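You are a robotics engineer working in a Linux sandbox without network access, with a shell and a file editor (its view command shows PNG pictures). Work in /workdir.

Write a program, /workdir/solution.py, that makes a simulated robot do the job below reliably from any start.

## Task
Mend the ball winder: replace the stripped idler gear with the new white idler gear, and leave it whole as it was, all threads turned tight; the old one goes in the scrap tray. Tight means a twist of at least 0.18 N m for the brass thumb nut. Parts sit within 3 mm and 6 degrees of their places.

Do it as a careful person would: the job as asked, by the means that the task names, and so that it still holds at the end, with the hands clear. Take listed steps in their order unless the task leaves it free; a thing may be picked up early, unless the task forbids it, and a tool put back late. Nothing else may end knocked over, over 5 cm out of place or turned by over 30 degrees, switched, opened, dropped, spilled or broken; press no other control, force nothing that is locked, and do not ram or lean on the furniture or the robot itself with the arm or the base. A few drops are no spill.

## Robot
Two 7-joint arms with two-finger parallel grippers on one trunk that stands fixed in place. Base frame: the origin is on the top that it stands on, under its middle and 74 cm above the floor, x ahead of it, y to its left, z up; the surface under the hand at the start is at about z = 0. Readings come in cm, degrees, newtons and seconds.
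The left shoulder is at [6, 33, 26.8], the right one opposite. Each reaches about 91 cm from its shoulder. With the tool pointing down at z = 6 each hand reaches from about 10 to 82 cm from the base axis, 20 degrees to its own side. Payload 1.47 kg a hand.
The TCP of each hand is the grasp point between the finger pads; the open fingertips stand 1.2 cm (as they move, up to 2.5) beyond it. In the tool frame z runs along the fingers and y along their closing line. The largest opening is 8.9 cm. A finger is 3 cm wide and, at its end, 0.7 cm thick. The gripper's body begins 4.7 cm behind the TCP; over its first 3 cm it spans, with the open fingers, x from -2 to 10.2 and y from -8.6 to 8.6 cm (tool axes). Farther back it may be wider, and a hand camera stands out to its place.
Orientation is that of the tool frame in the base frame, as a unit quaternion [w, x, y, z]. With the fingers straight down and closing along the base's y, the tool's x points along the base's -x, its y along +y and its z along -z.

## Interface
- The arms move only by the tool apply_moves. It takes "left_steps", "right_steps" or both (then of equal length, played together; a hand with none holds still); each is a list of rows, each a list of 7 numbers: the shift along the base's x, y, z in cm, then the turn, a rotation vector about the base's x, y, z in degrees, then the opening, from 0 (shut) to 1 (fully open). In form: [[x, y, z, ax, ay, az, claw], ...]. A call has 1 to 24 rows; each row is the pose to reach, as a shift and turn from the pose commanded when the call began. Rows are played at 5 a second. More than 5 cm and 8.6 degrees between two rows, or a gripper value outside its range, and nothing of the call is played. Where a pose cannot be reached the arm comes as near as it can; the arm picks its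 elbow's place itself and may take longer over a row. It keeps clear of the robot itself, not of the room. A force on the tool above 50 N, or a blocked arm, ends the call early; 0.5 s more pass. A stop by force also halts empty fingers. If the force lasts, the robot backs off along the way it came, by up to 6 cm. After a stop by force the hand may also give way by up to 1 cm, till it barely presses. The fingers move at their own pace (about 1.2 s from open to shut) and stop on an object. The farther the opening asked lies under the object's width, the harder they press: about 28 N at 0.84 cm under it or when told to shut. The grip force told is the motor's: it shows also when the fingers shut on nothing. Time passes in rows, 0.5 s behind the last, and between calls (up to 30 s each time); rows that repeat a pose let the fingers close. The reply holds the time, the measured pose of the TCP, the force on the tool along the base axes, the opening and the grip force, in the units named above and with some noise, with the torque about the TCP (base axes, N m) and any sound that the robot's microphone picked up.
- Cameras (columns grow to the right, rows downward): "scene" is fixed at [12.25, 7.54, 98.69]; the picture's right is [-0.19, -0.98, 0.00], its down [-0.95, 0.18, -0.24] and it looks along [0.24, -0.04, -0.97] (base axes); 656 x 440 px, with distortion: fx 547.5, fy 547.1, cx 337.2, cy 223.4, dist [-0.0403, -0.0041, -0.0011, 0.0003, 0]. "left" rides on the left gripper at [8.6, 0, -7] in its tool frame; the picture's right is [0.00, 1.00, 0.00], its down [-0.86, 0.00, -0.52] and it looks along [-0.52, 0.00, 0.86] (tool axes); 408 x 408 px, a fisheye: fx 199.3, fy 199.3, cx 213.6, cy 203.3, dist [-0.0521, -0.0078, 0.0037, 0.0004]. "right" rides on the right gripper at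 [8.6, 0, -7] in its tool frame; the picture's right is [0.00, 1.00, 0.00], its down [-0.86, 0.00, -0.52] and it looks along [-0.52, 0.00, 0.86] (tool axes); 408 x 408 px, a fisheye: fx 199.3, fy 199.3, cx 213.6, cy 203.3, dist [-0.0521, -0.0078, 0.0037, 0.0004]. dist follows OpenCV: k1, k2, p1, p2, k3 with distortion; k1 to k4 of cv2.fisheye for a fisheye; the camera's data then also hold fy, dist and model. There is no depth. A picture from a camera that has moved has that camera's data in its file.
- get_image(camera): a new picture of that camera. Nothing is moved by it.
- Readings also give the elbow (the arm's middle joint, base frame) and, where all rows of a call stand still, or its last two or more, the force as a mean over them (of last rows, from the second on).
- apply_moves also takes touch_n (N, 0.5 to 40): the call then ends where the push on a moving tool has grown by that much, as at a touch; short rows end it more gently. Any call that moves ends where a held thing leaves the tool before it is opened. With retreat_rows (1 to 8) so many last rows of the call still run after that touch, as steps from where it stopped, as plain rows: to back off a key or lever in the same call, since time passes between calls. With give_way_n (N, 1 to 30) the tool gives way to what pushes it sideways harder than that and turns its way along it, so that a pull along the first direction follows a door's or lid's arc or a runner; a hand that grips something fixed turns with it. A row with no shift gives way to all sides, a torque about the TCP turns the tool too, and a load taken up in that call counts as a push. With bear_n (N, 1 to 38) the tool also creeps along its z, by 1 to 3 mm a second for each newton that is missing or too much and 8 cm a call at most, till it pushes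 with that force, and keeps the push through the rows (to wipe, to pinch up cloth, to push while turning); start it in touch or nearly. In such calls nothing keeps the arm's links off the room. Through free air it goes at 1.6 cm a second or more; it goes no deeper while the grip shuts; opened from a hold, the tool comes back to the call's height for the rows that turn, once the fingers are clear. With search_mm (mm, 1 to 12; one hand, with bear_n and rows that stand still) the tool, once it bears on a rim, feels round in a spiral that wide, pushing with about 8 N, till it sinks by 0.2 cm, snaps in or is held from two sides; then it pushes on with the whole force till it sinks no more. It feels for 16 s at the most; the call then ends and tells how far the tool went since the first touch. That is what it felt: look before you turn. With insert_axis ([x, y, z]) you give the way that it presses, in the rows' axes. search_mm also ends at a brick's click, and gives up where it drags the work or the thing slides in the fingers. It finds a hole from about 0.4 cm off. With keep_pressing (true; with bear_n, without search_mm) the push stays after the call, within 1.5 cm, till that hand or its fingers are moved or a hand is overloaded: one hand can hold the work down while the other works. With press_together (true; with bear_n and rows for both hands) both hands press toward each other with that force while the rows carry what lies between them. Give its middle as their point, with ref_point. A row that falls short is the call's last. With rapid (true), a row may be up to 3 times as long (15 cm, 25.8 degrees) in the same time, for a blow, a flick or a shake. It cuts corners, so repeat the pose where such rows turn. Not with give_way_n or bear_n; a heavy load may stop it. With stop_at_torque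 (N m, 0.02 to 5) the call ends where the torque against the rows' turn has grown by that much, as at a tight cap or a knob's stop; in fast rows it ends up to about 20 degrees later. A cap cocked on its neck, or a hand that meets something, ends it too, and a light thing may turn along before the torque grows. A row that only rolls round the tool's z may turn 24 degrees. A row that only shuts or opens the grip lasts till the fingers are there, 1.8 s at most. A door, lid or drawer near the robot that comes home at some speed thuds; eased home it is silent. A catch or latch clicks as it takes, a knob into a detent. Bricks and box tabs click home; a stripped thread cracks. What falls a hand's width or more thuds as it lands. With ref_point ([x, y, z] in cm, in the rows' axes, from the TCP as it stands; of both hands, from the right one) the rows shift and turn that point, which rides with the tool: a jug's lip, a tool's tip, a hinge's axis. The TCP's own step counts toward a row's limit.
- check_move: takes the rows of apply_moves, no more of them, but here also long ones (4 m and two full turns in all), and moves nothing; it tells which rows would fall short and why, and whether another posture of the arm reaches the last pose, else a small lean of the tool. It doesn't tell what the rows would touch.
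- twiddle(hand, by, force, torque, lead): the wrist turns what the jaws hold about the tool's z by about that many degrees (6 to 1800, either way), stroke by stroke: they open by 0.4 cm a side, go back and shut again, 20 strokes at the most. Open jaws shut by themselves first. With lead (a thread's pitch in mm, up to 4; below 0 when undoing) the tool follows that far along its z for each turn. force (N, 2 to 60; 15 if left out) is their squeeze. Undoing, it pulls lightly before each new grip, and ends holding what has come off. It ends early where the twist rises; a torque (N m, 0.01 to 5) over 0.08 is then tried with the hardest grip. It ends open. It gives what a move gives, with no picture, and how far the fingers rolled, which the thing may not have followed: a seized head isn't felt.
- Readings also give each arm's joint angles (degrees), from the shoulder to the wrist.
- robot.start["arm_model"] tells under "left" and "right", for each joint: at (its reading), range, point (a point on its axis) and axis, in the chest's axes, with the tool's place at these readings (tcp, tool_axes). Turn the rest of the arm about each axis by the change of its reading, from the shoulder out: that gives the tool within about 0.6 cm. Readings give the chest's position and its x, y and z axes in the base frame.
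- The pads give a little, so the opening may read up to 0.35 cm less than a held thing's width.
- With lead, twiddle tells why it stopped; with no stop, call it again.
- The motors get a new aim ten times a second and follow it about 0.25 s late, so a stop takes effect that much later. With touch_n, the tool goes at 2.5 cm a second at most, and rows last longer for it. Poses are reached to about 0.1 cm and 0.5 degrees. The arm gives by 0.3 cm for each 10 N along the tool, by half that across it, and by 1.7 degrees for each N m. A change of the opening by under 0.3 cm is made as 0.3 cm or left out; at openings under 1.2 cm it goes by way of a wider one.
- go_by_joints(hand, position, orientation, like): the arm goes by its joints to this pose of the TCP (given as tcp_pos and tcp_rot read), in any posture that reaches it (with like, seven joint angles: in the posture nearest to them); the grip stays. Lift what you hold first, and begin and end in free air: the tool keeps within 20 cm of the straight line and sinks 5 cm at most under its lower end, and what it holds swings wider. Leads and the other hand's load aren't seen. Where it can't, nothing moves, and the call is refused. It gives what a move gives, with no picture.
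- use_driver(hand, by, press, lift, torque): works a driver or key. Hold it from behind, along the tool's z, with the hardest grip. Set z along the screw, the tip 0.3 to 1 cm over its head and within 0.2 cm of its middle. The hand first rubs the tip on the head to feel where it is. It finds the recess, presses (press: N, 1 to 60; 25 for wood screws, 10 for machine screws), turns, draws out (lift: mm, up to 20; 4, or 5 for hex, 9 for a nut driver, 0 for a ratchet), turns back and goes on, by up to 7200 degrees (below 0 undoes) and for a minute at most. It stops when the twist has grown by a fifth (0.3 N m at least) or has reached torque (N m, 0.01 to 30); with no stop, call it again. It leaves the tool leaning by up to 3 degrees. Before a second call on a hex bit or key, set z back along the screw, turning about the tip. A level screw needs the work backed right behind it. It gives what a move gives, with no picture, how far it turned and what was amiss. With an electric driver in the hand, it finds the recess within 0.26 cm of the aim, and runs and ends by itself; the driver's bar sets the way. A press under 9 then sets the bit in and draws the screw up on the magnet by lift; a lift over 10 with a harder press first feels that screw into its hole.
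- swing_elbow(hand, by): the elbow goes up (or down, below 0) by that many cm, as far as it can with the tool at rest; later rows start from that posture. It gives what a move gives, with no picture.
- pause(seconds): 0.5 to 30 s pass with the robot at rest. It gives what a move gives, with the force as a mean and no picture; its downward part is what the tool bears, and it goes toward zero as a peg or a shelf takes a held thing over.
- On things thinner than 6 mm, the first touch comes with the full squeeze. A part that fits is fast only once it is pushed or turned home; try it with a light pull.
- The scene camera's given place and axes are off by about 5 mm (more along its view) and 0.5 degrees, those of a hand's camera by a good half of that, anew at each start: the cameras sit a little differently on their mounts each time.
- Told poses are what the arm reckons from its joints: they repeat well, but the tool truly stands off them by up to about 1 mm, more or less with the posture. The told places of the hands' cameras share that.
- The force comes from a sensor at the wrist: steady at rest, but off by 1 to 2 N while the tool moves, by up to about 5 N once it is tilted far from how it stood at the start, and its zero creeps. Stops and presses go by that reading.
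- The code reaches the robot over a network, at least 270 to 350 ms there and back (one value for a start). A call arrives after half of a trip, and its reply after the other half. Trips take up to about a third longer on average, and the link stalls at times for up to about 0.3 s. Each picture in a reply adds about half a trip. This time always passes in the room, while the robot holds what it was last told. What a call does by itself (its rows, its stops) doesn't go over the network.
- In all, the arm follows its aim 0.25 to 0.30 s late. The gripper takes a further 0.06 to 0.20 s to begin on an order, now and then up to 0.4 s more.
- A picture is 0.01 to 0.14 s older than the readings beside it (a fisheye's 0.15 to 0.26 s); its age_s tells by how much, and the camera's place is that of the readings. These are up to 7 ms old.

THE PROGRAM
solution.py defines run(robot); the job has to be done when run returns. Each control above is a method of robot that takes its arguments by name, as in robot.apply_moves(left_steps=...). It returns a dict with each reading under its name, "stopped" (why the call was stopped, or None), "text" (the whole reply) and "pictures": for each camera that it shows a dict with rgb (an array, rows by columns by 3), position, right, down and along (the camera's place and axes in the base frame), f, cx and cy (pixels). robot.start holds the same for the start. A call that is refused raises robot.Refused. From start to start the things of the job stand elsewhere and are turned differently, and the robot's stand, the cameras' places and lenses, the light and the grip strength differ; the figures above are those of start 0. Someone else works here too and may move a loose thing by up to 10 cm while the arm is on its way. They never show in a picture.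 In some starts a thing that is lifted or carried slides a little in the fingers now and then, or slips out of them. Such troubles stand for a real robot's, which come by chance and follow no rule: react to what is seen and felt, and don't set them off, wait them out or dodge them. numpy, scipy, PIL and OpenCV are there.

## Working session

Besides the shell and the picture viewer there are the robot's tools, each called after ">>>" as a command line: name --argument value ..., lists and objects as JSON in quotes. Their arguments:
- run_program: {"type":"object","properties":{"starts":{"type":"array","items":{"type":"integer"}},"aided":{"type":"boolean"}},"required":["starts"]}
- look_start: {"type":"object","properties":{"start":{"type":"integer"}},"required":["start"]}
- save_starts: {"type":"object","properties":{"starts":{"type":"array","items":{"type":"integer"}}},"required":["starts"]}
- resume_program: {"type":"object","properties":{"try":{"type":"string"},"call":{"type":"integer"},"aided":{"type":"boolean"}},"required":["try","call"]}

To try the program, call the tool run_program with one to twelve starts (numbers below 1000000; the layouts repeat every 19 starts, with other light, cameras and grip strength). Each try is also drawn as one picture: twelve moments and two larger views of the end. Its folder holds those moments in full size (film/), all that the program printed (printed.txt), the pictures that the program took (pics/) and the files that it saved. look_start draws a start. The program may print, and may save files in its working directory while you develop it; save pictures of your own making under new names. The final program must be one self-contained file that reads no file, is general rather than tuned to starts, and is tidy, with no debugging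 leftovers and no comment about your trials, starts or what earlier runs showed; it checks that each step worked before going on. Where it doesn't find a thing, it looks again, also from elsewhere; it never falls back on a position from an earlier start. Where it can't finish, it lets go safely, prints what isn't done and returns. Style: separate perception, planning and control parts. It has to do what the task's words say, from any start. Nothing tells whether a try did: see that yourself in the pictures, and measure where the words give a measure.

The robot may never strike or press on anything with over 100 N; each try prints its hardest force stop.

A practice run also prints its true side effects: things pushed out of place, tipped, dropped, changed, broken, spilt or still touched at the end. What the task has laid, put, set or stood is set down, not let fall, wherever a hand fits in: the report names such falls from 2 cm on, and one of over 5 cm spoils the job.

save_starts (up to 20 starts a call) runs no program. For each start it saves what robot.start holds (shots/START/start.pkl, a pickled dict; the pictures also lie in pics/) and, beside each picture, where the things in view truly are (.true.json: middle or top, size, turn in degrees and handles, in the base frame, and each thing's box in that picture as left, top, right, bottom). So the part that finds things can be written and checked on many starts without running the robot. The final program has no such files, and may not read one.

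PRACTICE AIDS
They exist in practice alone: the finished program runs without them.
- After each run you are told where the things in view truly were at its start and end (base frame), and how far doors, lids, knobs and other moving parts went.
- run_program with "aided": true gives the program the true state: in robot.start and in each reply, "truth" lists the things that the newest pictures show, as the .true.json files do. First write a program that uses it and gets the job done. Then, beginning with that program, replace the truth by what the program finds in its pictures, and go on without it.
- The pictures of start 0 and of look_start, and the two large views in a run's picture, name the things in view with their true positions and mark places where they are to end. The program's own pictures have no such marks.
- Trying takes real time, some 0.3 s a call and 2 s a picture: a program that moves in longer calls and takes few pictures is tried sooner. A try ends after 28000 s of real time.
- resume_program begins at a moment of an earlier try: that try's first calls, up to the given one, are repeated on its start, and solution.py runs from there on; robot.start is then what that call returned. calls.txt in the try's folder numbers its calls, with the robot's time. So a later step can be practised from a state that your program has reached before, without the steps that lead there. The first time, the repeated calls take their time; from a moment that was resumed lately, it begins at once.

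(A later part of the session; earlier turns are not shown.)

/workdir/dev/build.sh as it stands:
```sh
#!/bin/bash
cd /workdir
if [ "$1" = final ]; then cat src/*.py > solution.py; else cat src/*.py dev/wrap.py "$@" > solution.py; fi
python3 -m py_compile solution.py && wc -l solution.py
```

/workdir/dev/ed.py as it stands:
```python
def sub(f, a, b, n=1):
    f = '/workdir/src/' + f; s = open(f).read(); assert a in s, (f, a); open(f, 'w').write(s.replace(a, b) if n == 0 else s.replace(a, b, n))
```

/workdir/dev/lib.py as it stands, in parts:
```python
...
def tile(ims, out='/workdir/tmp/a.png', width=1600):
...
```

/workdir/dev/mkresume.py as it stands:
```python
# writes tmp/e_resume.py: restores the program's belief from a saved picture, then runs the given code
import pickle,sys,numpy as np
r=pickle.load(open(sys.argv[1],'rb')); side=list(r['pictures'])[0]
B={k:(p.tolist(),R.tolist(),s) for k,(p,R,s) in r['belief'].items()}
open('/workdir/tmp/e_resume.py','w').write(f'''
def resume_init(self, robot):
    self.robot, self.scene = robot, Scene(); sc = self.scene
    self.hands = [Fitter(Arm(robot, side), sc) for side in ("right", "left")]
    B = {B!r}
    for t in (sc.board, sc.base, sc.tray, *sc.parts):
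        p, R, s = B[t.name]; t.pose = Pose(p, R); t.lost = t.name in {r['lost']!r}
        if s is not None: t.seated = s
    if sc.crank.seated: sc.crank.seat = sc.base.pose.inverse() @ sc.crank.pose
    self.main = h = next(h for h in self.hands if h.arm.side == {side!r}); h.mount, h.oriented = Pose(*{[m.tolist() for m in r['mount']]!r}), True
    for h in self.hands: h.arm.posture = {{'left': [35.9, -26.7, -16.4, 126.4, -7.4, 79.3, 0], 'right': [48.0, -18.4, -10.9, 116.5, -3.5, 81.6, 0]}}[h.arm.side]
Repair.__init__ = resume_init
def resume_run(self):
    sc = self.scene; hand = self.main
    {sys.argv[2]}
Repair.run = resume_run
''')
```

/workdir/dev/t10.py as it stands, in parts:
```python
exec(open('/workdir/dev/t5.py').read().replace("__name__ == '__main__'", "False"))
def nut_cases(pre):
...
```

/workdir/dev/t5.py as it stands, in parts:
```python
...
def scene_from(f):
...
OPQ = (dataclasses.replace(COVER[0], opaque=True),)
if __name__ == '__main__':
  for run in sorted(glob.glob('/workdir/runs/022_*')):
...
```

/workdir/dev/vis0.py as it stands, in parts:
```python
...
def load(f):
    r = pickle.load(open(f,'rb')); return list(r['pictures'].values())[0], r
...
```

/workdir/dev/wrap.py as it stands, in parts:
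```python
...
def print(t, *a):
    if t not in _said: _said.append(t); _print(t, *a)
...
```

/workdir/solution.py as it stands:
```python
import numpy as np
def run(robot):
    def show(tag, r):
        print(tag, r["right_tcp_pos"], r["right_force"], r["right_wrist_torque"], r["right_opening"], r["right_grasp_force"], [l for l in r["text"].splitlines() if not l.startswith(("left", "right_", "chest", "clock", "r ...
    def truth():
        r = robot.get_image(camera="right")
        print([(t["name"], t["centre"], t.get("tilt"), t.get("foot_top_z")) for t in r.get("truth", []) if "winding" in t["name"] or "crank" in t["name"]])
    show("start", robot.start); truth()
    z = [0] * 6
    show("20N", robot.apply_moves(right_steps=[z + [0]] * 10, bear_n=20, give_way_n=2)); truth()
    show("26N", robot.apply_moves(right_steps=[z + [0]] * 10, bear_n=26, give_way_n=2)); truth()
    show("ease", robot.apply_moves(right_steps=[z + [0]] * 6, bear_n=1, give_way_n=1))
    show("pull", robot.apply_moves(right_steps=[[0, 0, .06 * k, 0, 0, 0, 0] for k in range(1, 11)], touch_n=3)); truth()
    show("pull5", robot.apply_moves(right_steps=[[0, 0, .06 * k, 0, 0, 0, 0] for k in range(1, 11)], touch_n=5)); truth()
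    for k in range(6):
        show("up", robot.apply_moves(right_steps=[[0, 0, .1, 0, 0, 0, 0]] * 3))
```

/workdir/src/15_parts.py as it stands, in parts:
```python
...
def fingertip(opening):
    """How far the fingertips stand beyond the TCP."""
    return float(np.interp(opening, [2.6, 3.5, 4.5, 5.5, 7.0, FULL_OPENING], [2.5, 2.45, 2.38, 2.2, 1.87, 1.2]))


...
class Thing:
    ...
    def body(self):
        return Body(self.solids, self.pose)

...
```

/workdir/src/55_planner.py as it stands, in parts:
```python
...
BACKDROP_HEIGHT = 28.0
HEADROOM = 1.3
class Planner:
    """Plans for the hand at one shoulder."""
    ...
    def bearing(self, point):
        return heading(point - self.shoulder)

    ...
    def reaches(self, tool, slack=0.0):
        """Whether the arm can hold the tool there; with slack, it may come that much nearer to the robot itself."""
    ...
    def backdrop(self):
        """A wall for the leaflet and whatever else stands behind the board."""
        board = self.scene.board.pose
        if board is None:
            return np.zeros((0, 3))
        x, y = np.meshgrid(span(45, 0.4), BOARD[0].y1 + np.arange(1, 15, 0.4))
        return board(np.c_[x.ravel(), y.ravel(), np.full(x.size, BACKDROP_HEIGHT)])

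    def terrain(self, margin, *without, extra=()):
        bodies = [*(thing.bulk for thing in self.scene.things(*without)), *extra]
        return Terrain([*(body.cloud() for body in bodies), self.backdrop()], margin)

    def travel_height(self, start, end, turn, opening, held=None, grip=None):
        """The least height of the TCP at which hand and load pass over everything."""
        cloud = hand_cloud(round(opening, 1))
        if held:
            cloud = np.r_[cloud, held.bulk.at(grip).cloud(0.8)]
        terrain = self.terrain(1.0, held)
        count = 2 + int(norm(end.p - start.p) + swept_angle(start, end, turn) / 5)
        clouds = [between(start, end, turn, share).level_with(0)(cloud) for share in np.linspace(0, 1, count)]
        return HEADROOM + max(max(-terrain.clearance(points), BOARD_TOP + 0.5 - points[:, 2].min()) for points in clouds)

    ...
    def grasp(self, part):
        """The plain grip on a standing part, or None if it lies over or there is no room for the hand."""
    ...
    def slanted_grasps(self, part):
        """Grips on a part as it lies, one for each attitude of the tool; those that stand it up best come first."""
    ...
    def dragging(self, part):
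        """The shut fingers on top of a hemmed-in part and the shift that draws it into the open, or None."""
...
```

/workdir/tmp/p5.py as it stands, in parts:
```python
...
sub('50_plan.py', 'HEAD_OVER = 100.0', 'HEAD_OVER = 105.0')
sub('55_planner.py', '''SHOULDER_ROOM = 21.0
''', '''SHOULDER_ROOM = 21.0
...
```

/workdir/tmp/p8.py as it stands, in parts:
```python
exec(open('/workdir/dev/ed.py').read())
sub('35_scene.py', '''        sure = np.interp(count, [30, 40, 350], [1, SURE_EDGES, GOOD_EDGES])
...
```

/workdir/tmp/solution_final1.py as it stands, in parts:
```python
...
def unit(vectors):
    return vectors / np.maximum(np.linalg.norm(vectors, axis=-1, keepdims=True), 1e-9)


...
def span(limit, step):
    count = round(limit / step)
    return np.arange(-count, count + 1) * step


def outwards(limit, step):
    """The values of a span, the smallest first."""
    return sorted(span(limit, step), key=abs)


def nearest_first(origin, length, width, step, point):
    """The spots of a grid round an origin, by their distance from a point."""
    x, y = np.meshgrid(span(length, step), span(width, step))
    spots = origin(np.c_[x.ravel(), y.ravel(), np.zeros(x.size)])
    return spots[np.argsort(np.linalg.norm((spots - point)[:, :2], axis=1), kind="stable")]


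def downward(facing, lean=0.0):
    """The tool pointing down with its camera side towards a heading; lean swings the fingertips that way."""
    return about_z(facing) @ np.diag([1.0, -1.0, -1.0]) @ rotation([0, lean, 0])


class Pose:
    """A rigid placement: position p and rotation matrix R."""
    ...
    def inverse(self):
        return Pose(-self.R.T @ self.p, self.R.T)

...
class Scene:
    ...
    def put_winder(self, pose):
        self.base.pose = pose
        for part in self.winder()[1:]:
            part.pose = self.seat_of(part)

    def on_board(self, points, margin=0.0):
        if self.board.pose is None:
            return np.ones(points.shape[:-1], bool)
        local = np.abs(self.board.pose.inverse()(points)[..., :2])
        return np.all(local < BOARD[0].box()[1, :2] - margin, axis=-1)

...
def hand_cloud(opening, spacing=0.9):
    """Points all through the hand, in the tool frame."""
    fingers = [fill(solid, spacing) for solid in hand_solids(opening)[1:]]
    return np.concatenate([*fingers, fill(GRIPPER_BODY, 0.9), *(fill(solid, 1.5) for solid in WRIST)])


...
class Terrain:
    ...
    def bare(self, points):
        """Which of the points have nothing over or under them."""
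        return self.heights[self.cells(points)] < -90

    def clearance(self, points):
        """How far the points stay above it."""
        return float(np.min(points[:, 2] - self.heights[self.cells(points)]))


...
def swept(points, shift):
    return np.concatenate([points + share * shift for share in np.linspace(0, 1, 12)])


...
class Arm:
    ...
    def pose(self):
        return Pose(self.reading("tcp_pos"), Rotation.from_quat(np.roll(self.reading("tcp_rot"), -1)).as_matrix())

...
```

View /workdir/runs/028_start58/film.png

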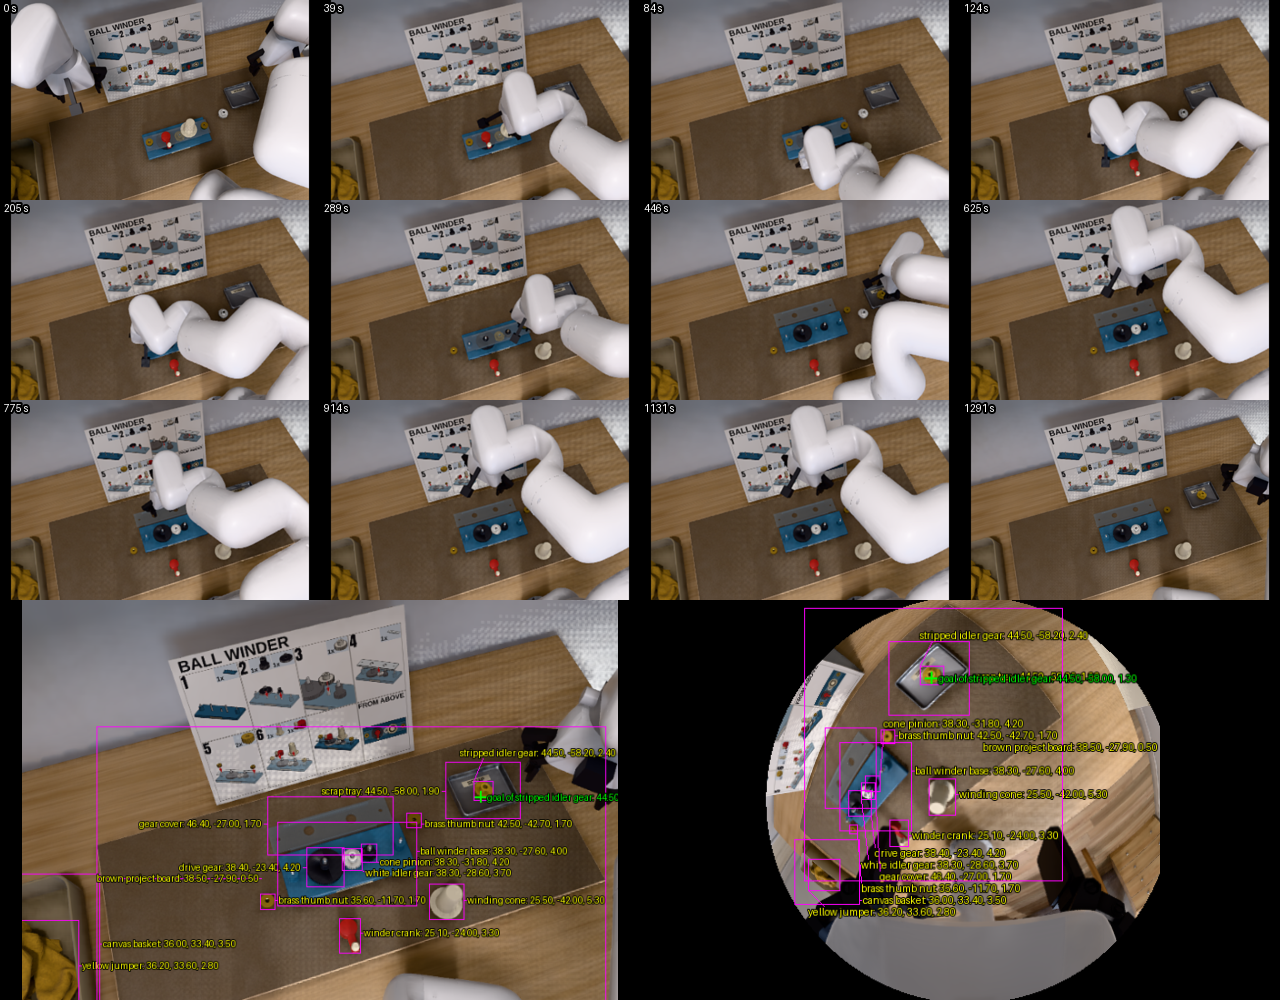

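```bash
cd /workdir && cat > dev/t14.py <<'EOF'
exec(open('/workdir/dev/t5.py').read().split("if __name__")[0])
sc,v,r = scene_from('/workdir/runs/029_start58/p0251.pkl')
sc.put_winder(Pose([38.3,-27.6,.9], sc.base.pose.R)); sc.cover.pose = Pose([46.4,-27,.9], sc.cover.pose.R)
pl = Planner(sc, np.array([6,-33,26.8]))
part = sc.cover
print(pl.grasp(part), next(pl.slanted_grasps(part), None))
cloud, hand = part.body.cloud(0.4), hand_cloud(0, 0.45)
top = cloud[cloud[:, 2] > cloud[:, 2].max() - 0.1].mean(axis=0)
tight, wide = (pl.terrain(margin, part) for margin in (0.25, 2.5))
tools = [Pose(top + fingertip(0) * UP, downward(pl.bearing(top) + turn)) for turn in outwards(120, 30)]
for t in tools: print(round(t.facing), pl.reaches(t), tight.clearance(t(hand)))
for shift in nearest_first(Pose(), 9, 9, 1, np.zeros(3))[:60]:
    moved = cloud + shift
    print(shift, wide.bare(moved).all(), sc.on_board(moved,1).all(), tight.clearance(swept(cloud + 0.8 * unit(shift), shift)))
print(pl.dragging(part))
EOF
python3 dev/t14.py; grep -E "^(==|!!|  )" runs/029_start58/log.txt | grep -v settle | grep cover | cut -c1-150 | head -20
```

```text
None None
8 True -19.24999961853026
-22 True -19.24999961853026
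38 True -19.24999961853026
-52 True -19.24999961853026
68 True -19.24999961853026
-82 True 2.709999942779554
98 True 2.709999942779554
248 True 2.709999942779554
128 True 2.709999942779554
[0. 0. 0.] False True 100.9
[ 0. -1.  0.] False True 100.9
[-1.  0.  0.] False True -1.6299999713897706
[1. 0. 0.] False True 100.9
[0. 1. 0.] False True 100.9
[-1. -1.  0.] False True -0.5800000190734864
[ 1. -1.  0.] False True 100.9
[-1.  1.  0.] False True -0.5800000190734864
[1. 1. 0.] False True 100.9
[ 0. -2.  0.] False True -0.5500000476837159
[-2.  0.  0.] False True -1.6299999713897706
[2. 0. 0.] False True 100.9
[0. 2. 0.] False True 100.9
[-1. -2.  0.] False True -0.5800000190734864
[ 1. -2.  0.] False True 100.9
[-2. -1.  0.] False True -1.6299999713897706
[ 2. -1.  0.] False True 100.9
[-2.  1.  0.] False True -1.6299999713897706
[2. 1. 0.] False True 100.9
[-1.  2.  0.] False True -0.5800000190734864
[1. 2. 0.] False True 100.9
[-2. -2.  0.] False True -1.6299999713897706
[ 2. -2.  0.] False True 100.9
[-2.  2.  0.] False True -1.6299999713897706
[2. 2. 0.] False True 100.9
[ 0. -3.  0.] False True -0.5500000476837159
[-3.  0.  0.] False True -1.6499999523162843
[3. 0. 0.] True True 100.9
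[0. 3. 0.] False True 100.9
[-1. -3.  0.] False True -0.5800000190734864
[ 1. -3.  0.] False True 100.9
[-3. -1.  0.] False True -1.6499999523162843
[ 3. -1.  0.] True True 100.9
[-3.  1.  0.] False True -1.6499999523162843
[3. 1. 0.] True True 100.9
[-1.  3.  0.] False True -0.5800000190734864
[1. 3. 0.] False True 100.9
[-2. -3.  0.] False True -1.6299999713897706
[ 2. -3.  0.] False True 100.9
[-3. -2.  0.] False True -1.6499999523162843
[ 3. -2.  0.] True True 100.9
[-3.  2.  0.] False True -1.6499999523162843
[3. 2. 0.] True True 100.9
[-2.  3.  0.] False True -1.6299999713897706
[2. 3. 0.] False True 100.9
[ 0. -4.  0.] False True -0.5500000476837159
[-4.  0.  0.] False True -5.040000057220459
[4. 0. 0.] True True 100.9
[0. 4. 0.] False True 100.9
[-1. -4.  0.] False True -0.5800000190734864
[ 1. -4.  0.] False True 100.9
[-4. -1.  0.] False True -5.040000057220459
[ 4. -1.  0.] True True 100.9
[-4.  1.  0.] False True -5.040000057220459
[4. 1. 0.] True True 100.9
[-1.  4.  0.] False True -0.5800000190734864
[1. 4. 0.] False True 100.9
[-3. -3.  0.] False True -1.6499999523162843
[ 3. -3.  0.] True True 100.9
[-3.  3.  0.] False True -1.6499999523162843
None
== taking off the cover
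   pose_in_hand cover -> moved [-0.   -0.01 -0.  ] [-0.21  0.    0.03] [ 46.48 -15.78   3.87]  e=0.87/329 cpu=0.1
   confirm cover -> True [ 46.43 -15.79   0.9 ]  e=0.79/370 cpu=0.2
== fitting the cover
   confirm cover -> True [ 46.42 -15.74   0.9 ]  e=0.97/370 cpu=0.2
   confirm cover -> True [ 46.43 -15.8    0.9 ]  e=0.82/357 cpu=0.2
   confirm cover -> True [ 46.36 -15.81   0.9 ]  e=0.88/329 cpu=0.2
   pose_in_hand cover -> moved [-0.03  0.03 -0.02] [-0.09 -0.    0.06] [ 35.48 -27.74   6.97]  e=0.79/333 cpu=0.1
   pose_in_hand cover -> moved [-0.01 -0.03 -0.02] [-0.1  -0.   -0.04] [ 35.45 -27.76   6.53]  e=0.80/331 cpu=0.1
   sits_home cover -> True [ 35.38 -27.76   3.8 ]  e=0.85/345 cpu=0.1 dz=0.00
```

```bash
cd /workdir && cat > tmp/p.py <<'EOF'
exec(open('/workdir/dev/ed.py').read())
sub('55_planner.py', '''        """A wall for the leaflet and whatever else stands behind the board."""''', '''        """A steep slope for the leaflet that leans back behind the board."""''')
sub('55_planner.py', '''        x, y = np.meshgrid(span(45, 0.4), BOARD[0].y1 + np.arange(1, 15, 0.4))
        return board(np.c_[x.ravel(), y.ravel(), np.full(x.size, BACKDROP_HEIGHT)])''', '''        x, depth = (grid.ravel() for grid in np.meshgrid(span(45, 0.4), np.arange(1, 15, 0.4)))
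        return board(np.c_[x, BOARD[0].y1 + depth, np.minimum(4 * depth, BACKDROP_HEIGHT)])''')
EOF
python3 tmp/p.py; python3 dev/t14.py | sed -n '1,10p;$p'; python3 - <<'EOF'
import json,glob
for f in sorted(glob.glob('/workdir/shots/*/pics/*scene*.true.json'))[:3]:
    d=json.load(open(f)); 
    for t in (d if isinstance(d,list) else d.get('things',d)):
        if 'leaf' in str(t) or 'board' in str(t): print(f[-40:], t)
EOF
```

```text
None None
8 True 1.5499996185302862
-22 True -3.2499996185302606
38 True -6.450000381469714
-52 True -1.6500001907348505
68 True -0.04999980926512393
-82 True 2.709999942779554
98 True 2.709999942779554
248 True 2.709999942779554
128 True 2.709999942779554
(<__main__.Pose object at 0x7fd97efb7bf0>, array([3., 0., 0.]))
workdir/shots/0/pics/000_scene.true.json {'name': 'brown project board', 'centre': [38.5, 12.0, 0.5], 'size': [90.0, 36.0, 0.9], 'yaw': -90.0, 'tilt': 0, 'foot_top_z': [0.0, 0.9], 'box': [32, 119, 539, 372]}
workdir/shots/0/pics/000_scene.true.json {'name': 'winder leaflet', 'centre': [67.5, 12.0, 13.3], 'size': [42.0, 19.3, 26.5], 'yaw': -90.0, 'tilt': 0, 'foot_top_z': [0.0, 26.5], 'box': [91, -11, 368, 139]}
workdir/shots/1/pics/000_scene.true.json {'name': 'brown project board', 'centre': [38.5, -28.0, 0.5], 'size': [90.0, 36.0, 0.9], 'yaw': -90.0, 'tilt': 0, 'foot_top_z': [0.0, 0.9], 'box': [65, 134, 538, 454]}
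workdir/shots/1/pics/000_scene.true.json {'name': 'winder leaflet', 'centre': [67.5, -28.0, 13.3], 'size': [42.0, 19.3, 26.5], 'yaw': -90.0, 'tilt': 0, 'foot_top_z': [0.0, 26.5], 'box': [104, 3, 390, 248]}
orkdir/shots/10/pics/000_scene.true.json {'name': 'winder leaflet', 'centre': [62.6, -32.3, 13.3], 'size': [42.0, 19.3, 26.5], 'yaw': -90.0, 'tilt': 0, 'foot_top_z': [0.0, 26.5], 'box': [143, 9, 412, 255]}
orkdir/shots/10/pics/000_scene.true.json {'name': 'brown project board', 'centre': [33.5, -33.0, 0.5], 'size': [90.0, 36.0, 0.9], 'yaw': -90.0, 'tilt': 0, 'foot_top_z': [0.0, 0.9], 'box': [95, 143, 515, 454]}
```

```bash
cd /workdir && cat > tmp/q.py <<'EOF'
exec(open('/workdir/dev/lib.py').read())
ims=[]
for st,cx,cy in ((0,67.5,12.0),(1,67.5,-28.0)):
    r=pickle.load(open(f'/workdir/shots/{st}/start.pkl','rb')); pic=r['pictures']['scene']
    cam=Pose(pic['position'],np.c_[pic['right'],pic['down'],pic['along']])
    im=cv2.resize(pic['rgb'],None,fx=1.2,fy=1.2)
    for top,col in ((cx,(0,255,0)),(cx-9.65+7-1.4,(255,0,0))):
        P=np.array([[cx-9.65,cy-21,0],[cx-9.65,cy+21,0],[top,cy+21,26.5],[top,cy-21,26.5]])
        L=cam.inverse()(P); n=L[:,:2]/L[:,2:]; r2=(n**2).sum(1,keepdims=True); n=n*(1+pic['dist'][0]*r2+pic['dist'][1]*r2**2)
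        U=(n*pic['f']+[pic['cx'],pic['cy']])*1.2
        cv2.polylines(im,[U.round().astype(np.int32)],True,col,1)
    ims.append(im)
tile(ims)
EOF
python3 tmp/q.py
```

```text
(no output)
```

View /workdir/tmp/a.png

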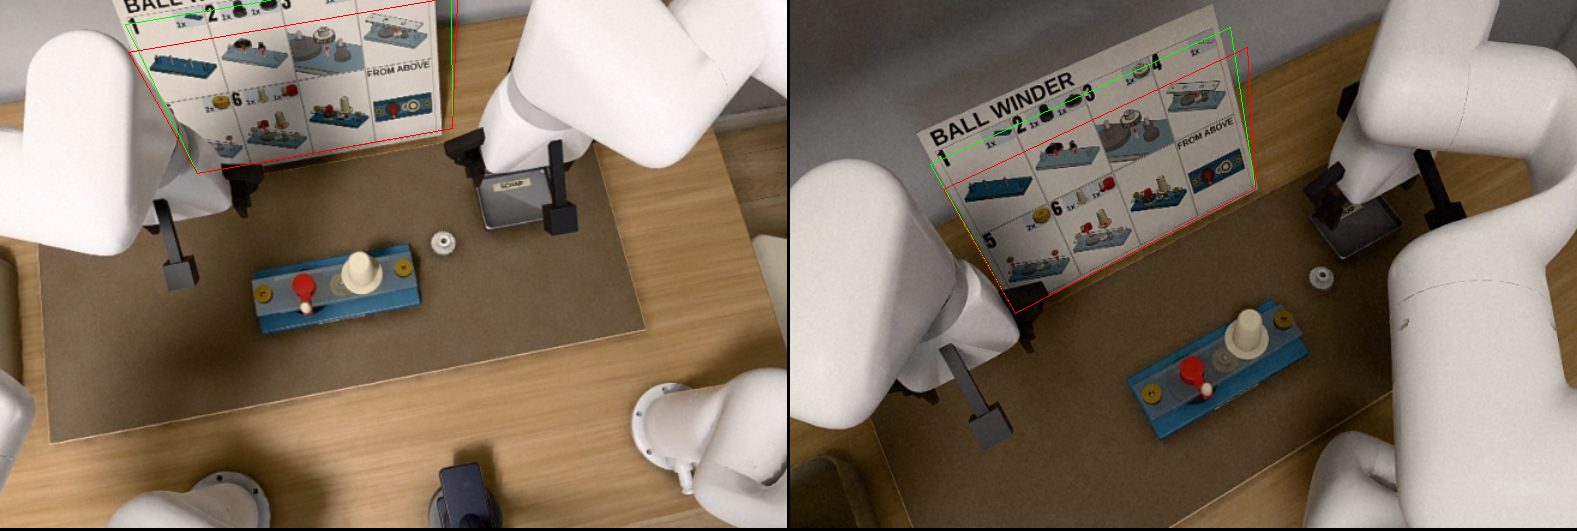

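```bash
cd /workdir && ls runs/028_start58/pics/*.png | sed 's/.*\///' | tr '\n' ' ' | cut -c1-1500; python3 - <<'EOF'
exec(open('/workdir/dev/lib.py').read())
fs=[f for f in sorted(glob.glob('/workdir/runs/028_start58/pics/*_right.png')) if 225<=int(f.split('/')[-1][:3])<=300][:12]
ims=[]
for f in fs:
    im=np.array(Image.open(f).convert('RGB')); cv2.putText(im,f.split('/')[-1][:3],(5,20),0,0.7,(0,255,0),2); ims.append(im)
tile(ims,width=1700)
EOF
```

```text
000_left.png 000_right.png 000_scene.png 006_right.png 008_right.png 011_right.png 014_right.png 016_right.png 019_right.png 022_right.png 031_right.png 040_right.png 045_right.png 049_right.png 058_right.png 067_right.png 071_right.png 074_right.png 141_right.png 149_right.png 153_right.png 156_right.png 218_right.png 225_right.png 229_right.png 232_right.png 239_right.png 248_right.png 250_right.png 253_right.png 256_right.png 258_right.png 260_right.png 262_right.png 264_right.png 266_right.png 270_right.png 277_right.png 285_right.png 287_right.png 290_right.png 293_right.png 297_right.png 300_right.png 309_right.png 316_right.png 320_right.png 324_right.png 326_right.png 331_right.png 335_right.png 344_right.png 348_right.png 353_right.png 355_right.png 359_right.png 363_right.png 372_right.png 376_right.png 381_right.png 383_right.png 387_right.png 391_right.png 400_right.png 404_right.png 408_right.png 411_right.png 415_right.png 419_right.png 428_right.png 432_right.png 436_right.png 438_right.png 443_right.png 447_right.png 455_right.png 460_right.png 464_right.png 466_right.png 470_right.png 474_right.png 483_right.png 487_right.png 491_right.png 493_right.png 498_right.png 502_right.png 510_right.png 514_right.png 519_right.png 521_right.png 525_right.png 529_right.png 538_right.png 542_right.png 546_right.png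 548_right.png 552_right.png 556_right.png 565_right.png 569_right.png 573_right.png 575_right.png 579_right.png 584_right.png 592_right.png 596_right.png 600
```

View /workdir/tmp/a.png

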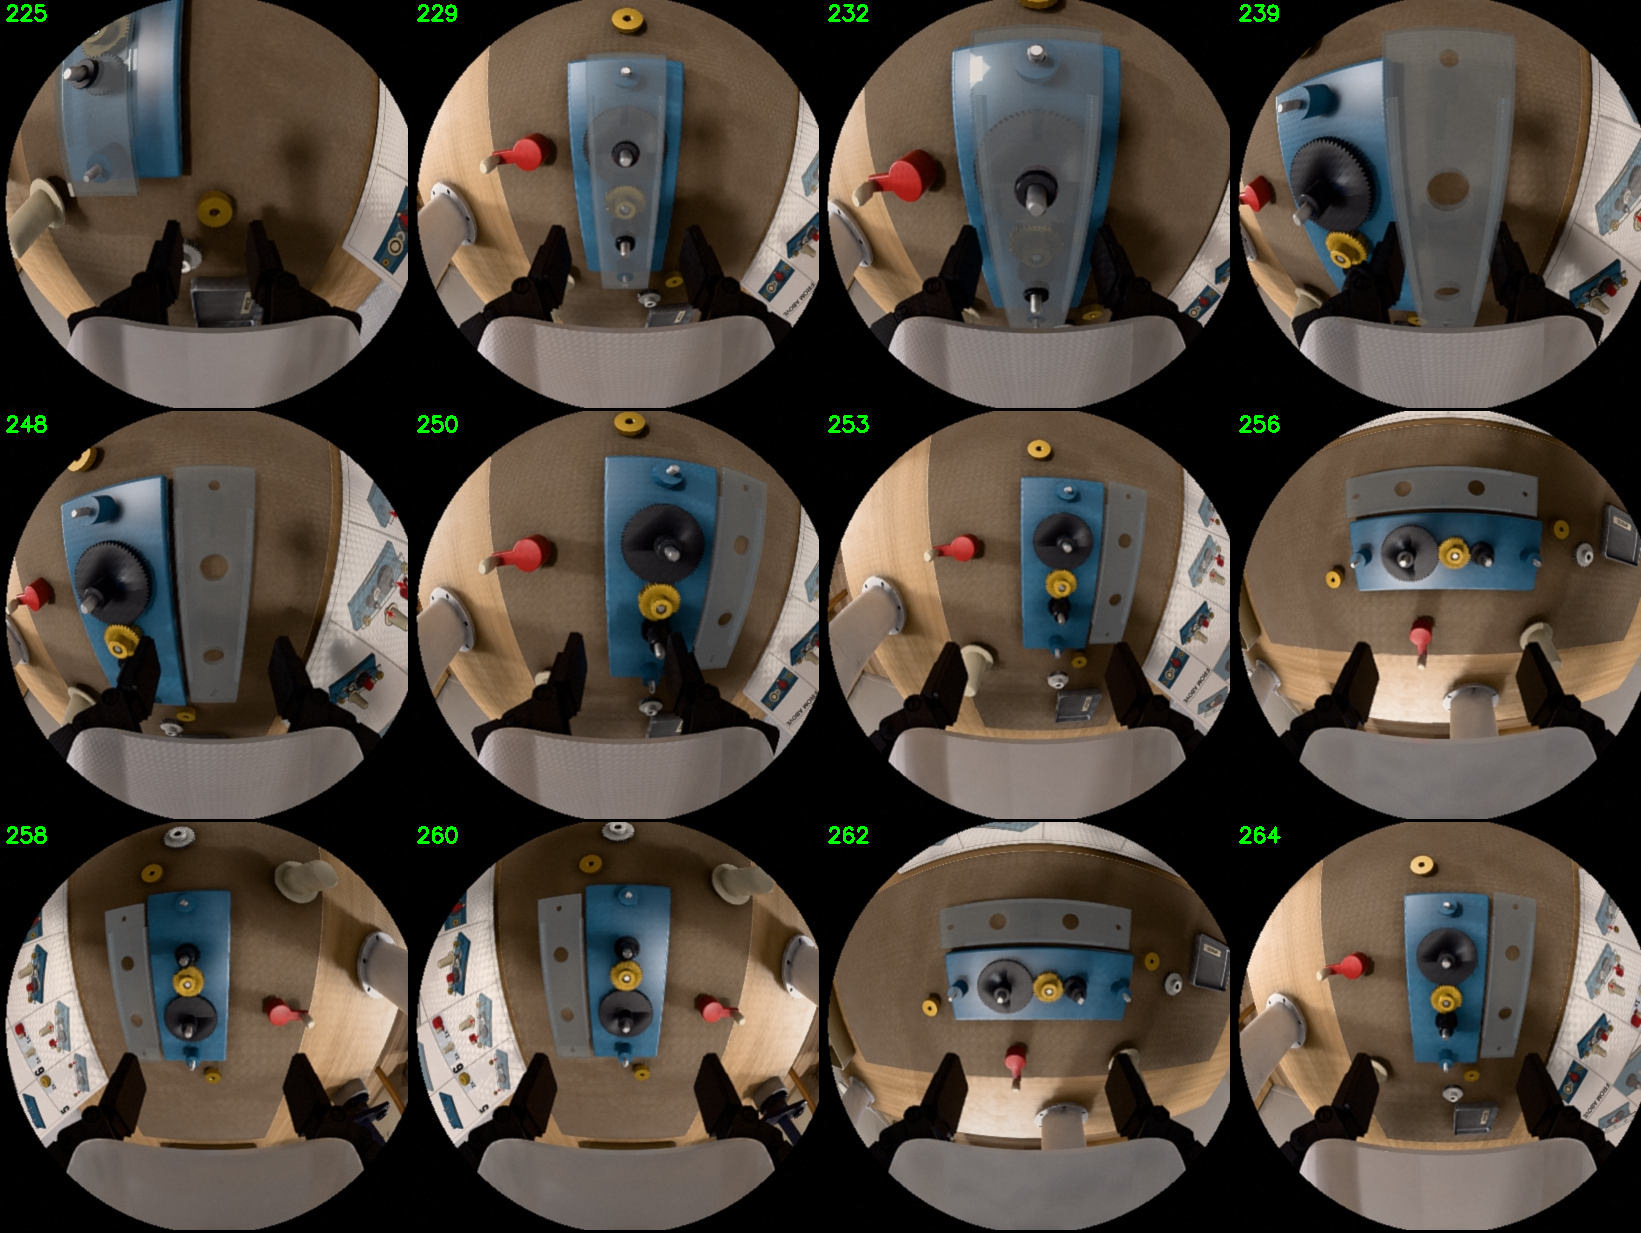

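```bash
cd /workdir && paste <(grep get_image runs/028_start58/calls.txt) <(ls runs/028_start58/pics/*_right.png | sed 's/.*\///' | tail -n +2) | sed -n 20,50p; head -12 runs/028_start58/calls.txt; python3 - <<'EOF'
exec(open('/workdir/dev/lib.py').read())
fs=[f for f in sorted(glob.glob('/workdir/runs/028_start58/pics/*_right.png')) if 266<=int(f.split('/')[-1][:3])<=400][:16]
ims=[]
for f in fs:
    im=np.array(Image.open(f).convert('RGB'))[::2,::2].copy(); cv2.putText(im,f.split('/')[-1][:3],(5,20),0,0.7,(0,255,0),2); ims.append(im)
tile(ims,width=1700)
EOF
```

```text
181 346.6 s get_image	218_right.png
188 357.2 s get_image	225_right.png
191 361.0 s get_image	229_right.png
194 366.4 s get_image	232_right.png
201 377.2 s get_image	239_right.png
209 389.0 s get_image	248_right.png
211 391.4 s get_image	250_right.png
214 395.8 s get_image	253_right.png
216 399.6 s get_image	256_right.png
218 403.4 s get_image	258_right.png
220 406.1 s get_image	260_right.png
222 409.8 s get_image	262_right.png
224 413.7 s get_image	264_right.png
226 417.4 s get_image	266_right.png
229 423.3 s get_image	270_right.png
236 435.4 s get_image	277_right.png
243 446.1 s get_image	285_right.png
245 448.5 s get_image	287_right.png
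248 454.5 s get_image	290_right.png
251 458.1 s get_image	293_right.png
255 464.5 s get_image	297_right.png
258 468.5 s get_image	300_right.png
266 483.4 s get_image	309_right.png
272 501.0 s get_image	316_right.png
276 509.1 s get_image	320_right.png
280 517.4 s get_image	324_right.png
282 521.0 s get_image	326_right.png
286 530.9 s get_image	331_right.png
290 540.8 s get_image	335_right.png
298 573.3 s get_image	344_right.png
302 581.4 s get_image	348_right.png
1 5.7 s apply_moves
2 8.2 s apply_moves
3 11.5 s apply_moves
4 11.8 s get_image
5 15.3 s apply_moves
6 15.7 s get_image
7 19.1 s apply_moves
8 19.5 s get_image
9 24.5 s apply_moves
10 24.9 s get_image
11 28.6 s apply_moves
12 28.9 s get_image
```

View /workdir/tmp/a.png

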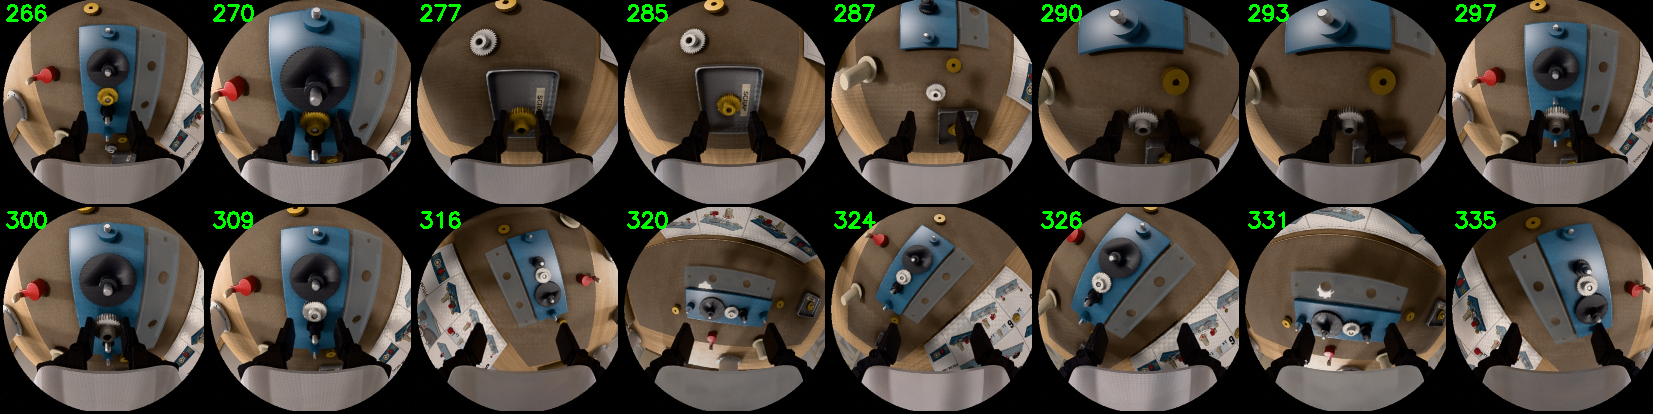

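```bash
cd /workdir && python3 dev/mkresume.py runs/029_start58/p0251.pkl 'sc.put_winder(Pose([38.3,-27.6,.9], sc.base.pose.R)); sc.cover.pose = Pose([46.4,-27,.9], sc.cover.pose.R); hand.survey(); [self.attempt(*s) for s in self.steps()[-6:]]; [self.attempt("clear", self.clear, h) for h in self.hands]' && dev/build.sh tmp/e_resume.py
```

```text
2329 solution.py
```

>>> resume_program --try "028_start58" --call 266

```text
start 58: the program ran to its end; ended at 1076 s after 266 calls; force stops 0; side effects: none; picture: runs/032_start58/film.png
truly, at the start (base frame, cm): drive gear middle [35.5, -23.8, 4.2], turned -90.0 degrees; cone pinion middle [35.5, -32.2, 4.2], turned -90.0 degrees; white idler gear middle [39.5, -48.2, 2.0], turned 156.0 degrees; gear cover middle [35.5, -28.0, 4.6], turned -90.0 degrees; brass thumb nut middle [35.5, -17.8, 6.2], turned -90.0 degrees; brass thumb nut middle [35.5, -38.2, 6.2], turned -90.0 degrees; winder crank middle [34.1, -23.8, 8.1], turned -90.0 degrees; winding cone middle [35.5, -32.2, 10.1], turned -90.0 degrees; stripped idler gear middle [35.5, -29.0, 3.7], turned -90.0 degrees; scrap tray top [44.5, -58.0, 1.3], turned -90.0 degrees; scrap tray middle [44.5, -58.0, 1.9], turned -90.0 degrees; winder leaflet middle [67.5, -28.0, 13.3], turned -90.0 degrees; ball winder base middle [35.5, -28.0, 4.0], turned -90.0 degrees; brown project board middle [38.5, -28.0, 0.5], turned -90.0 degrees
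truly, at the end (base frame, cm): drive gear middle [38.1, -23.4, 4.2], turned -90.0 degrees; cone pinion middle [38.0, -31.8, 4.2], turned -90.0 degrees; white idler gear middle [38.0, -28.6, 3.7], turned 156.0 degrees; gear cover middle [38.0, -27.6, 4.6], turned -91.0 degrees; brass thumb nut middle [38.2, -17.4, 6.2], turned 65.0 degrees; brass thumb nut middle [38.0, -37.8, 6.2], turned 84.0 degrees; winder crank middle [38.1, -24.8, 8.1], turned -1.0 degrees; winding cone middle [38.0, -31.8, 10.1], turned -90.0 degrees; stripped idler gear middle [44.5, -58.2, 2.4], turned -90.0 degrees; scrap tray top [44.5, -58.0, 1.3], turned -90.0 degrees; scrap tray middle [44.5, -58.0, 1.9], turned -90.0 degrees; yellow jumper middle [36.2, 33.6, 2.8], its own corners (two of the hem, then the upper outer ends) [[45.9, 32.3, 1.0], [27.7, 24.6, 0.8], [31.6, 32.0, 0.8], [35.7, 39.0, 0.9]], the middle of its top edge [37.7, 26.8, 0.6], 20% lying open; canvas basket middle [36.0, 33.4, 3.5], turned -90.0 degrees; ball winder base middle [38.1, -27.6, 4.0], turned -91.0 degrees; brown project board middle [38.5, -27.9, 0.5], turned -90.0 degrees
While fitting the cover: the fingers cannot get at the cover where it lay
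time 1075.8 calls 266
```

```bash
cd /workdir && grep -n "drag" -A22 runs/032_start58/log.txt | grep -v settle | cut -c1-230; grep -E "snap|pop|torque" runs/032_start58/log.txt | cut -c1-330
```

```text
22:  > drag right ['cover']
23-#9 r t=505 2 [0. 0. 0. 0. 0. 0. 0.]  p=[ 46.38 -26.99  11.95] f=8.5 tl=0.3 F=[-0.3  0.3 -0.1] T=0.01 o=0.0 j7=-1 
24-#10 r t=507 3 [0.   0.   3.97 0.   0.   0.   0.  ]  p=[ 46.37 -26.99  15.95] f=8.5 tl=0.2 F=[-0.2  0.2 -0.3] T=0.00 o=0.0 j7=-2 
25-#11 r t=510 12 [ 0.03 -0.01 -0.03  0.18  0.01 89.96  0.  ]  p=[ 46.45 -27.    15.93] f=98.6 tl=0.3 F=[-0.2 -0.3 -0.3] T=0.00 o=0.0 j7=-92 
26-#12 r t=512 7 [-0.05  0.   -9.68 -0.25  0.06 -0.15  0.  ]  p=[ 46.38 -26.95   6.24] f=98.4 tl=0.5 F=[-0.3  0.  -0.2] T=0.01 o=0.0 j7=-88 
27-#13 r t=516 19 [ 0.02 -0.05 -1.89  0.35 -0.3   0.01  0.  ] {'touch_n': 2.0} p=[ 46.41 -27.03   4.93] f=98.4 tl=0.3 F=[-0.2  0.   0.4] T=0.01 o=0.0 j7=-88 stopped in row 15 (right hand): the force on the tool changed by as much 
28-#14 r t=519 8 [3. 0. 0. 0. 0. 0. 0.] {'bear_n': 3} p=[ 49.43 -27.03   4.93] f=98.5 tl=0.1 F=[-1.6  1.   3. ] T=-0.01 o=0.0 j7=-88 
29-#15 r t=520 5 [0.   0.   7.07 0.   0.   0.   0.  ]  p=[ 49.38 -27.03  11.83] f=98.5 tl=0.2 F=[ 0.1  0.3 -0.4] T=0.01 o=0.0 j7=-90 
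30-!! SETBACK the fingers cannot get at the cover where it lay
31-#16 r t=522 2 [0.   0.   0.   0.   0.   0.   0.18]  p=[ 49.37 -27.03  11.86] f=98.5 tl=0.2 F=[ 0.1  0.3 -0.6] T=0.01 o=1.59 j7=-90 
32-== fitting the cover
33-  > find_fallen right ['cover', '']
34-#17 r t=524 5 [0.   0.   6.64 0.   0.   0.   0.18]  p=[ 49.36 -27.05  18.5 ] f=98.4 tl=0.2 F=[-0.2  0.1 -0.4] T=0.01 o=1.59 j7=-91 
35-#18 r t=526 4 [-2.96  0.05  0.   -0.15 -0.05 30.01  1.  ]  p=[ 46.43 -27.04  18.51] f=128.4 tl=0.1 F=[ 0.   0.2 -0.1] T=0.01 o=8.88 j7=-121 
36-#19 picture
37-#20 r t=530 15 [  -0.03    0.04   -0.01   -0.01    0.14 -119.96    1.  ]  p=[ 46.4  -26.99  18.47] f=8.5 tl=0.1 F=[ 0.   0.1 -0.2] T=0.01 o=8.88 j7=-3 
38-#21 picture
39-#22 r t=535 16 [   0.     -0.01    0.03   -0.08    0.11 -120.04    1.  ]  p=[ 46.4  -26.97  18.52] f=-111.8 tl=0.3 F=[-0.1  0.1  0. ] T=0.01 o=8.88 j7=116 
40-#23 picture
41-   patches cover -> [array([ 48.8, -27. ,   4.2]), array([ 48.2, -35.4,   4.2]), array([ 48.8, -18.6,   4.2]), array([ 39.8, -24. ,   6.6]), array([ 38.6, -31.2,   6. ]), array([ 35.6, -17.4,   4.8])] [ 46.4 -27.    0.9]  e=0.8
42-#24 r t=538 3 [ 2.4  -0.03 -6.62 -0.03  0.25 -0.26  1.  ]  p=[ 48.76 -26.99  11.94] f=-111.6 tl=0.4 F=[-0.1  0.1 -0.1] T=0.01 o=8.88 j7=120 
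43-#25 picture
44-#26 r t=541 6 [0.   0.   8.79 0.   0.   0.   1.  ]  p=[ 48.8  -27.01  20.69] f=-111.6 tl=0.2 F=[-0.3 -0.1 -0.4] T=0.00 o=8.88 j7=117 
#117 r t=735 11 [  -0.      0.     -0.07   -1.36    0.96 -262.89    0.  ] {'stop_at_torque': 0.1} p=[ 38.29 -17.4    8.57] f=-116.2 tl=0.4 F=[ 1.9 -2.3  3.9] T=0.03 o=2.4 j7=102 
#122 r t=747 11 [   0.     -0.     -0.07    0.79   -1.72 -262.89    0.  ] {'stop_at_torque': 0.1} p=[ 38.29 -17.39   8.49] f=-146.2 tl=0.3 F=[ 4.2 -1.6 -0.3] T=0.02 o=2.4 j7=130 
#127 r t=758 11 [   0.      0.     -0.07    0.28    0.44 -262.9     0.  ] {'stop_at_torque': 0.1} p=[ 38.18 -17.43   8.45] f=-148.3 tl=0.7 F=[ 2.2 -2.2 -0.1] T=0.03 o=2.43 j7=131 
#132 r t=768 11 [   0.      0.     -0.07    1.29    1.04 -262.89    0.  ] {'stop_at_torque': 0.1} p=[ 38.22 -17.41   8.43] f=-148.4 tl=0.7 F=[ 0.6  0.  -0.3] T=0.00 o=2.51 j7=131 
#137 r t=779 11 [  -0.      0.     -0.07   -0.89    0.57 -262.9     0.  ] {'stop_at_torque': 0.1} p=[ 38.18 -17.46   8.28] f=-148.7 tl=0.3 F=[ 2.  -4.  -0.7] T=0.04 o=2.57 j7=133 
#142 r t=790 11 [   0.      0.     -0.07    0.73    0.17 -262.9     0.  ] {'stop_at_torque': 0.1} p=[ 38.16 -17.42   8.24] f=-147.4 tl=0.5 F=[ 1.8 -3.1  0.1] T=-0.01 o=2.59 j7=132 
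#147 r t=802 11 [   0.      0.     -0.07    0.28    0.45 -262.9     0.  ] {'stop_at_torque': 0.1} p=[ 38.16 -17.43   8.12] f=-146.3 tl=0.1 F=[-1.1 -2.4  1.7] T=0.04 o=2.57 j7=132 
#151 r t=836 twiddle  {'hand': 'right', 'by': 540, 'force': 20, 'torque': 0.27, 'lead': 1.0} p=[ 38.24 -17.4    8.02] f=-28.1 tl=0.2 F=[-0.2 -0.5 -0.7] T=0.02 o=3.89 j7=44 fingers rolled: 368.0 | strokes: 4 | stopped: the twist at the wrist rose to the torque asked for
#175 r t=876 11 [   0.     -0.     -0.07    1.11   -1.24 -262.89    0.  ] {'stop_at_torque': 0.1} p=[ 38.03 -37.85   8.58] f=-142.5 tl=0.8 F=[ 0.8 -5.7  2.5] T=0.03 o=2.57 j7=117 
#180 r t=887 11 [   0.      0.     -0.07    0.53    1.58 -262.89    0.  ] {'stop_at_torque': 0.1} p=[ 38.04 -37.8    8.53] f=-157.2 tl=0.5 F=[ 1.6 -3.  -0.3] T=0.04 o=2.4 j7=131 
#185 r t=898 11 [   0.     -0.     -0.07    0.52   -1.06 -262.9     0.  ] {'stop_at_torque': 0.1} p=[ 38.07 -37.8    8.44] f=-157.9 tl=0.6 F=[-1.3 -5.3  0.1] T=0.01 o=2.43 j7=134 
#190 r t=909 11 [  -0.     -0.     -0.07   -0.19   -1.16 -262.9     0.  ] {'stop_at_torque': 0.1} p=[ 38.07 -37.81   8.37] f=-154.8 tl=0.3 F=[ 0.8 -3.3 -0.5] T=0.06 o=2.43 j7=131 
#195 r t=920 11 [   0.     -0.     -0.07    0.43   -0.31 -262.9     0.  ] {'stop_at_torque': 0.1} p=[ 38.01 -37.83   8.3 ] f=-154.9 tl=0.5 F=[-1.1 -3.9  0.1] T=0.04 o=2.51 j7=131 
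#200 r t=931 11 [   0.     -0.     -0.07    1.16   -0.2  -262.9     0.  ] {'stop_at_torque': 0.1} p=[ 38.02 -37.79   8.23] f=-155.8 tl=0.5 F=[-1.4 -5.1 -0.1] T=0.03 o=2.57 j7=132 
#205 r t=943 11 [   0.     -0.     -0.07    0.12   -0.73 -262.9     0.  ] {'stop_at_torque': 0.1} p=[ 38.05 -37.8    8.2 ] f=-154.6 tl=0.3 F=[-0.9 -2.7 -0.6] T=0.03 o=2.59 j7=132 
#209 r t=976 twiddle  {'hand': 'right', 'by': 540, 'force': 20, 'torque': 0.27, 'lead': 1.0} p=[ 38.15 -37.8    8.03] f=-27.3 tl=0.5 F=[-0.2  0.  -0.4] T=0.02 o=3.92 j7=14 fingers rolled: 351.0 | strokes: 4 | stopped: the twist at the wrist rose to the torque asked for
#232 r t=1016 10 [0. 0. 0. 0. 0. 0. 0.] {'bear_n': 23, 'give_way_n': 2} p=[ 38.19 -23.37   8.62] f=87.1 tl=0.1 F=[-0.9 -0.8 21.2] T=0.02 o=3.21 j7=-72 heard: snap
#258 r t=1059 10 [0. 0. 0. 0. 0. 0. 0.] {'bear_n': 23, 'give_way_n': 2} p=[ 38.14 -31.65  13.02] f=89.4 tl=0.6 F=[-3.8  0.5 24.4] T=0.02 o=3.48 j7=-85 heard: snap
```

```bash
cd /workdir && awk 'length>120 {print FILENAME": "FNR": "length}' src/*.py; cat > tmp/p.py <<'EOF'
exec(open('/workdir/dev/ed.py').read())
sub('55_planner.py', '''        return HEADROOM + max(max(-terrain.clearance(points), BOARD_TOP + 0.5 - points[:, 2].min()) for points in clouds)''',
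'''        points = np.concatenate(clouds)
        return HEADROOM + max(-terrain.clearance(points), BOARD_TOP + 0.5 - points[:, 2].min())''')
EOF
python3 tmp/p.py; awk 'length>120 {print FILENAME": "FNR": "length}' src/*.py; sed -n '/def travel_height/,/^$/p' src/55_planner.py; dev/build.sh
```

```text
src/55_planner.py: 66: 121
    def travel_height(self, start, end, turn, opening, held=None, grip=None):
        """The least height of the TCP at which hand and load pass over everything."""
        cloud = hand_cloud(round(opening, 1))
        if held:
            cloud = np.r_[cloud, held.bulk.at(grip).cloud(0.8)]
        terrain = self.terrain(1.0, held)
        count = 2 + int(norm(end.p - start.p) + swept_angle(start, end, turn) / 5)
        clouds = [between(start, end, turn, share).level_with(0)(cloud) for share in np.linspace(0, 1, count)]
        points = np.concatenate(clouds)
        return HEADROOM + max(-terrain.clearance(points), BOARD_TOP + 0.5 - points[:, 2].min())

2314 solution.py
```

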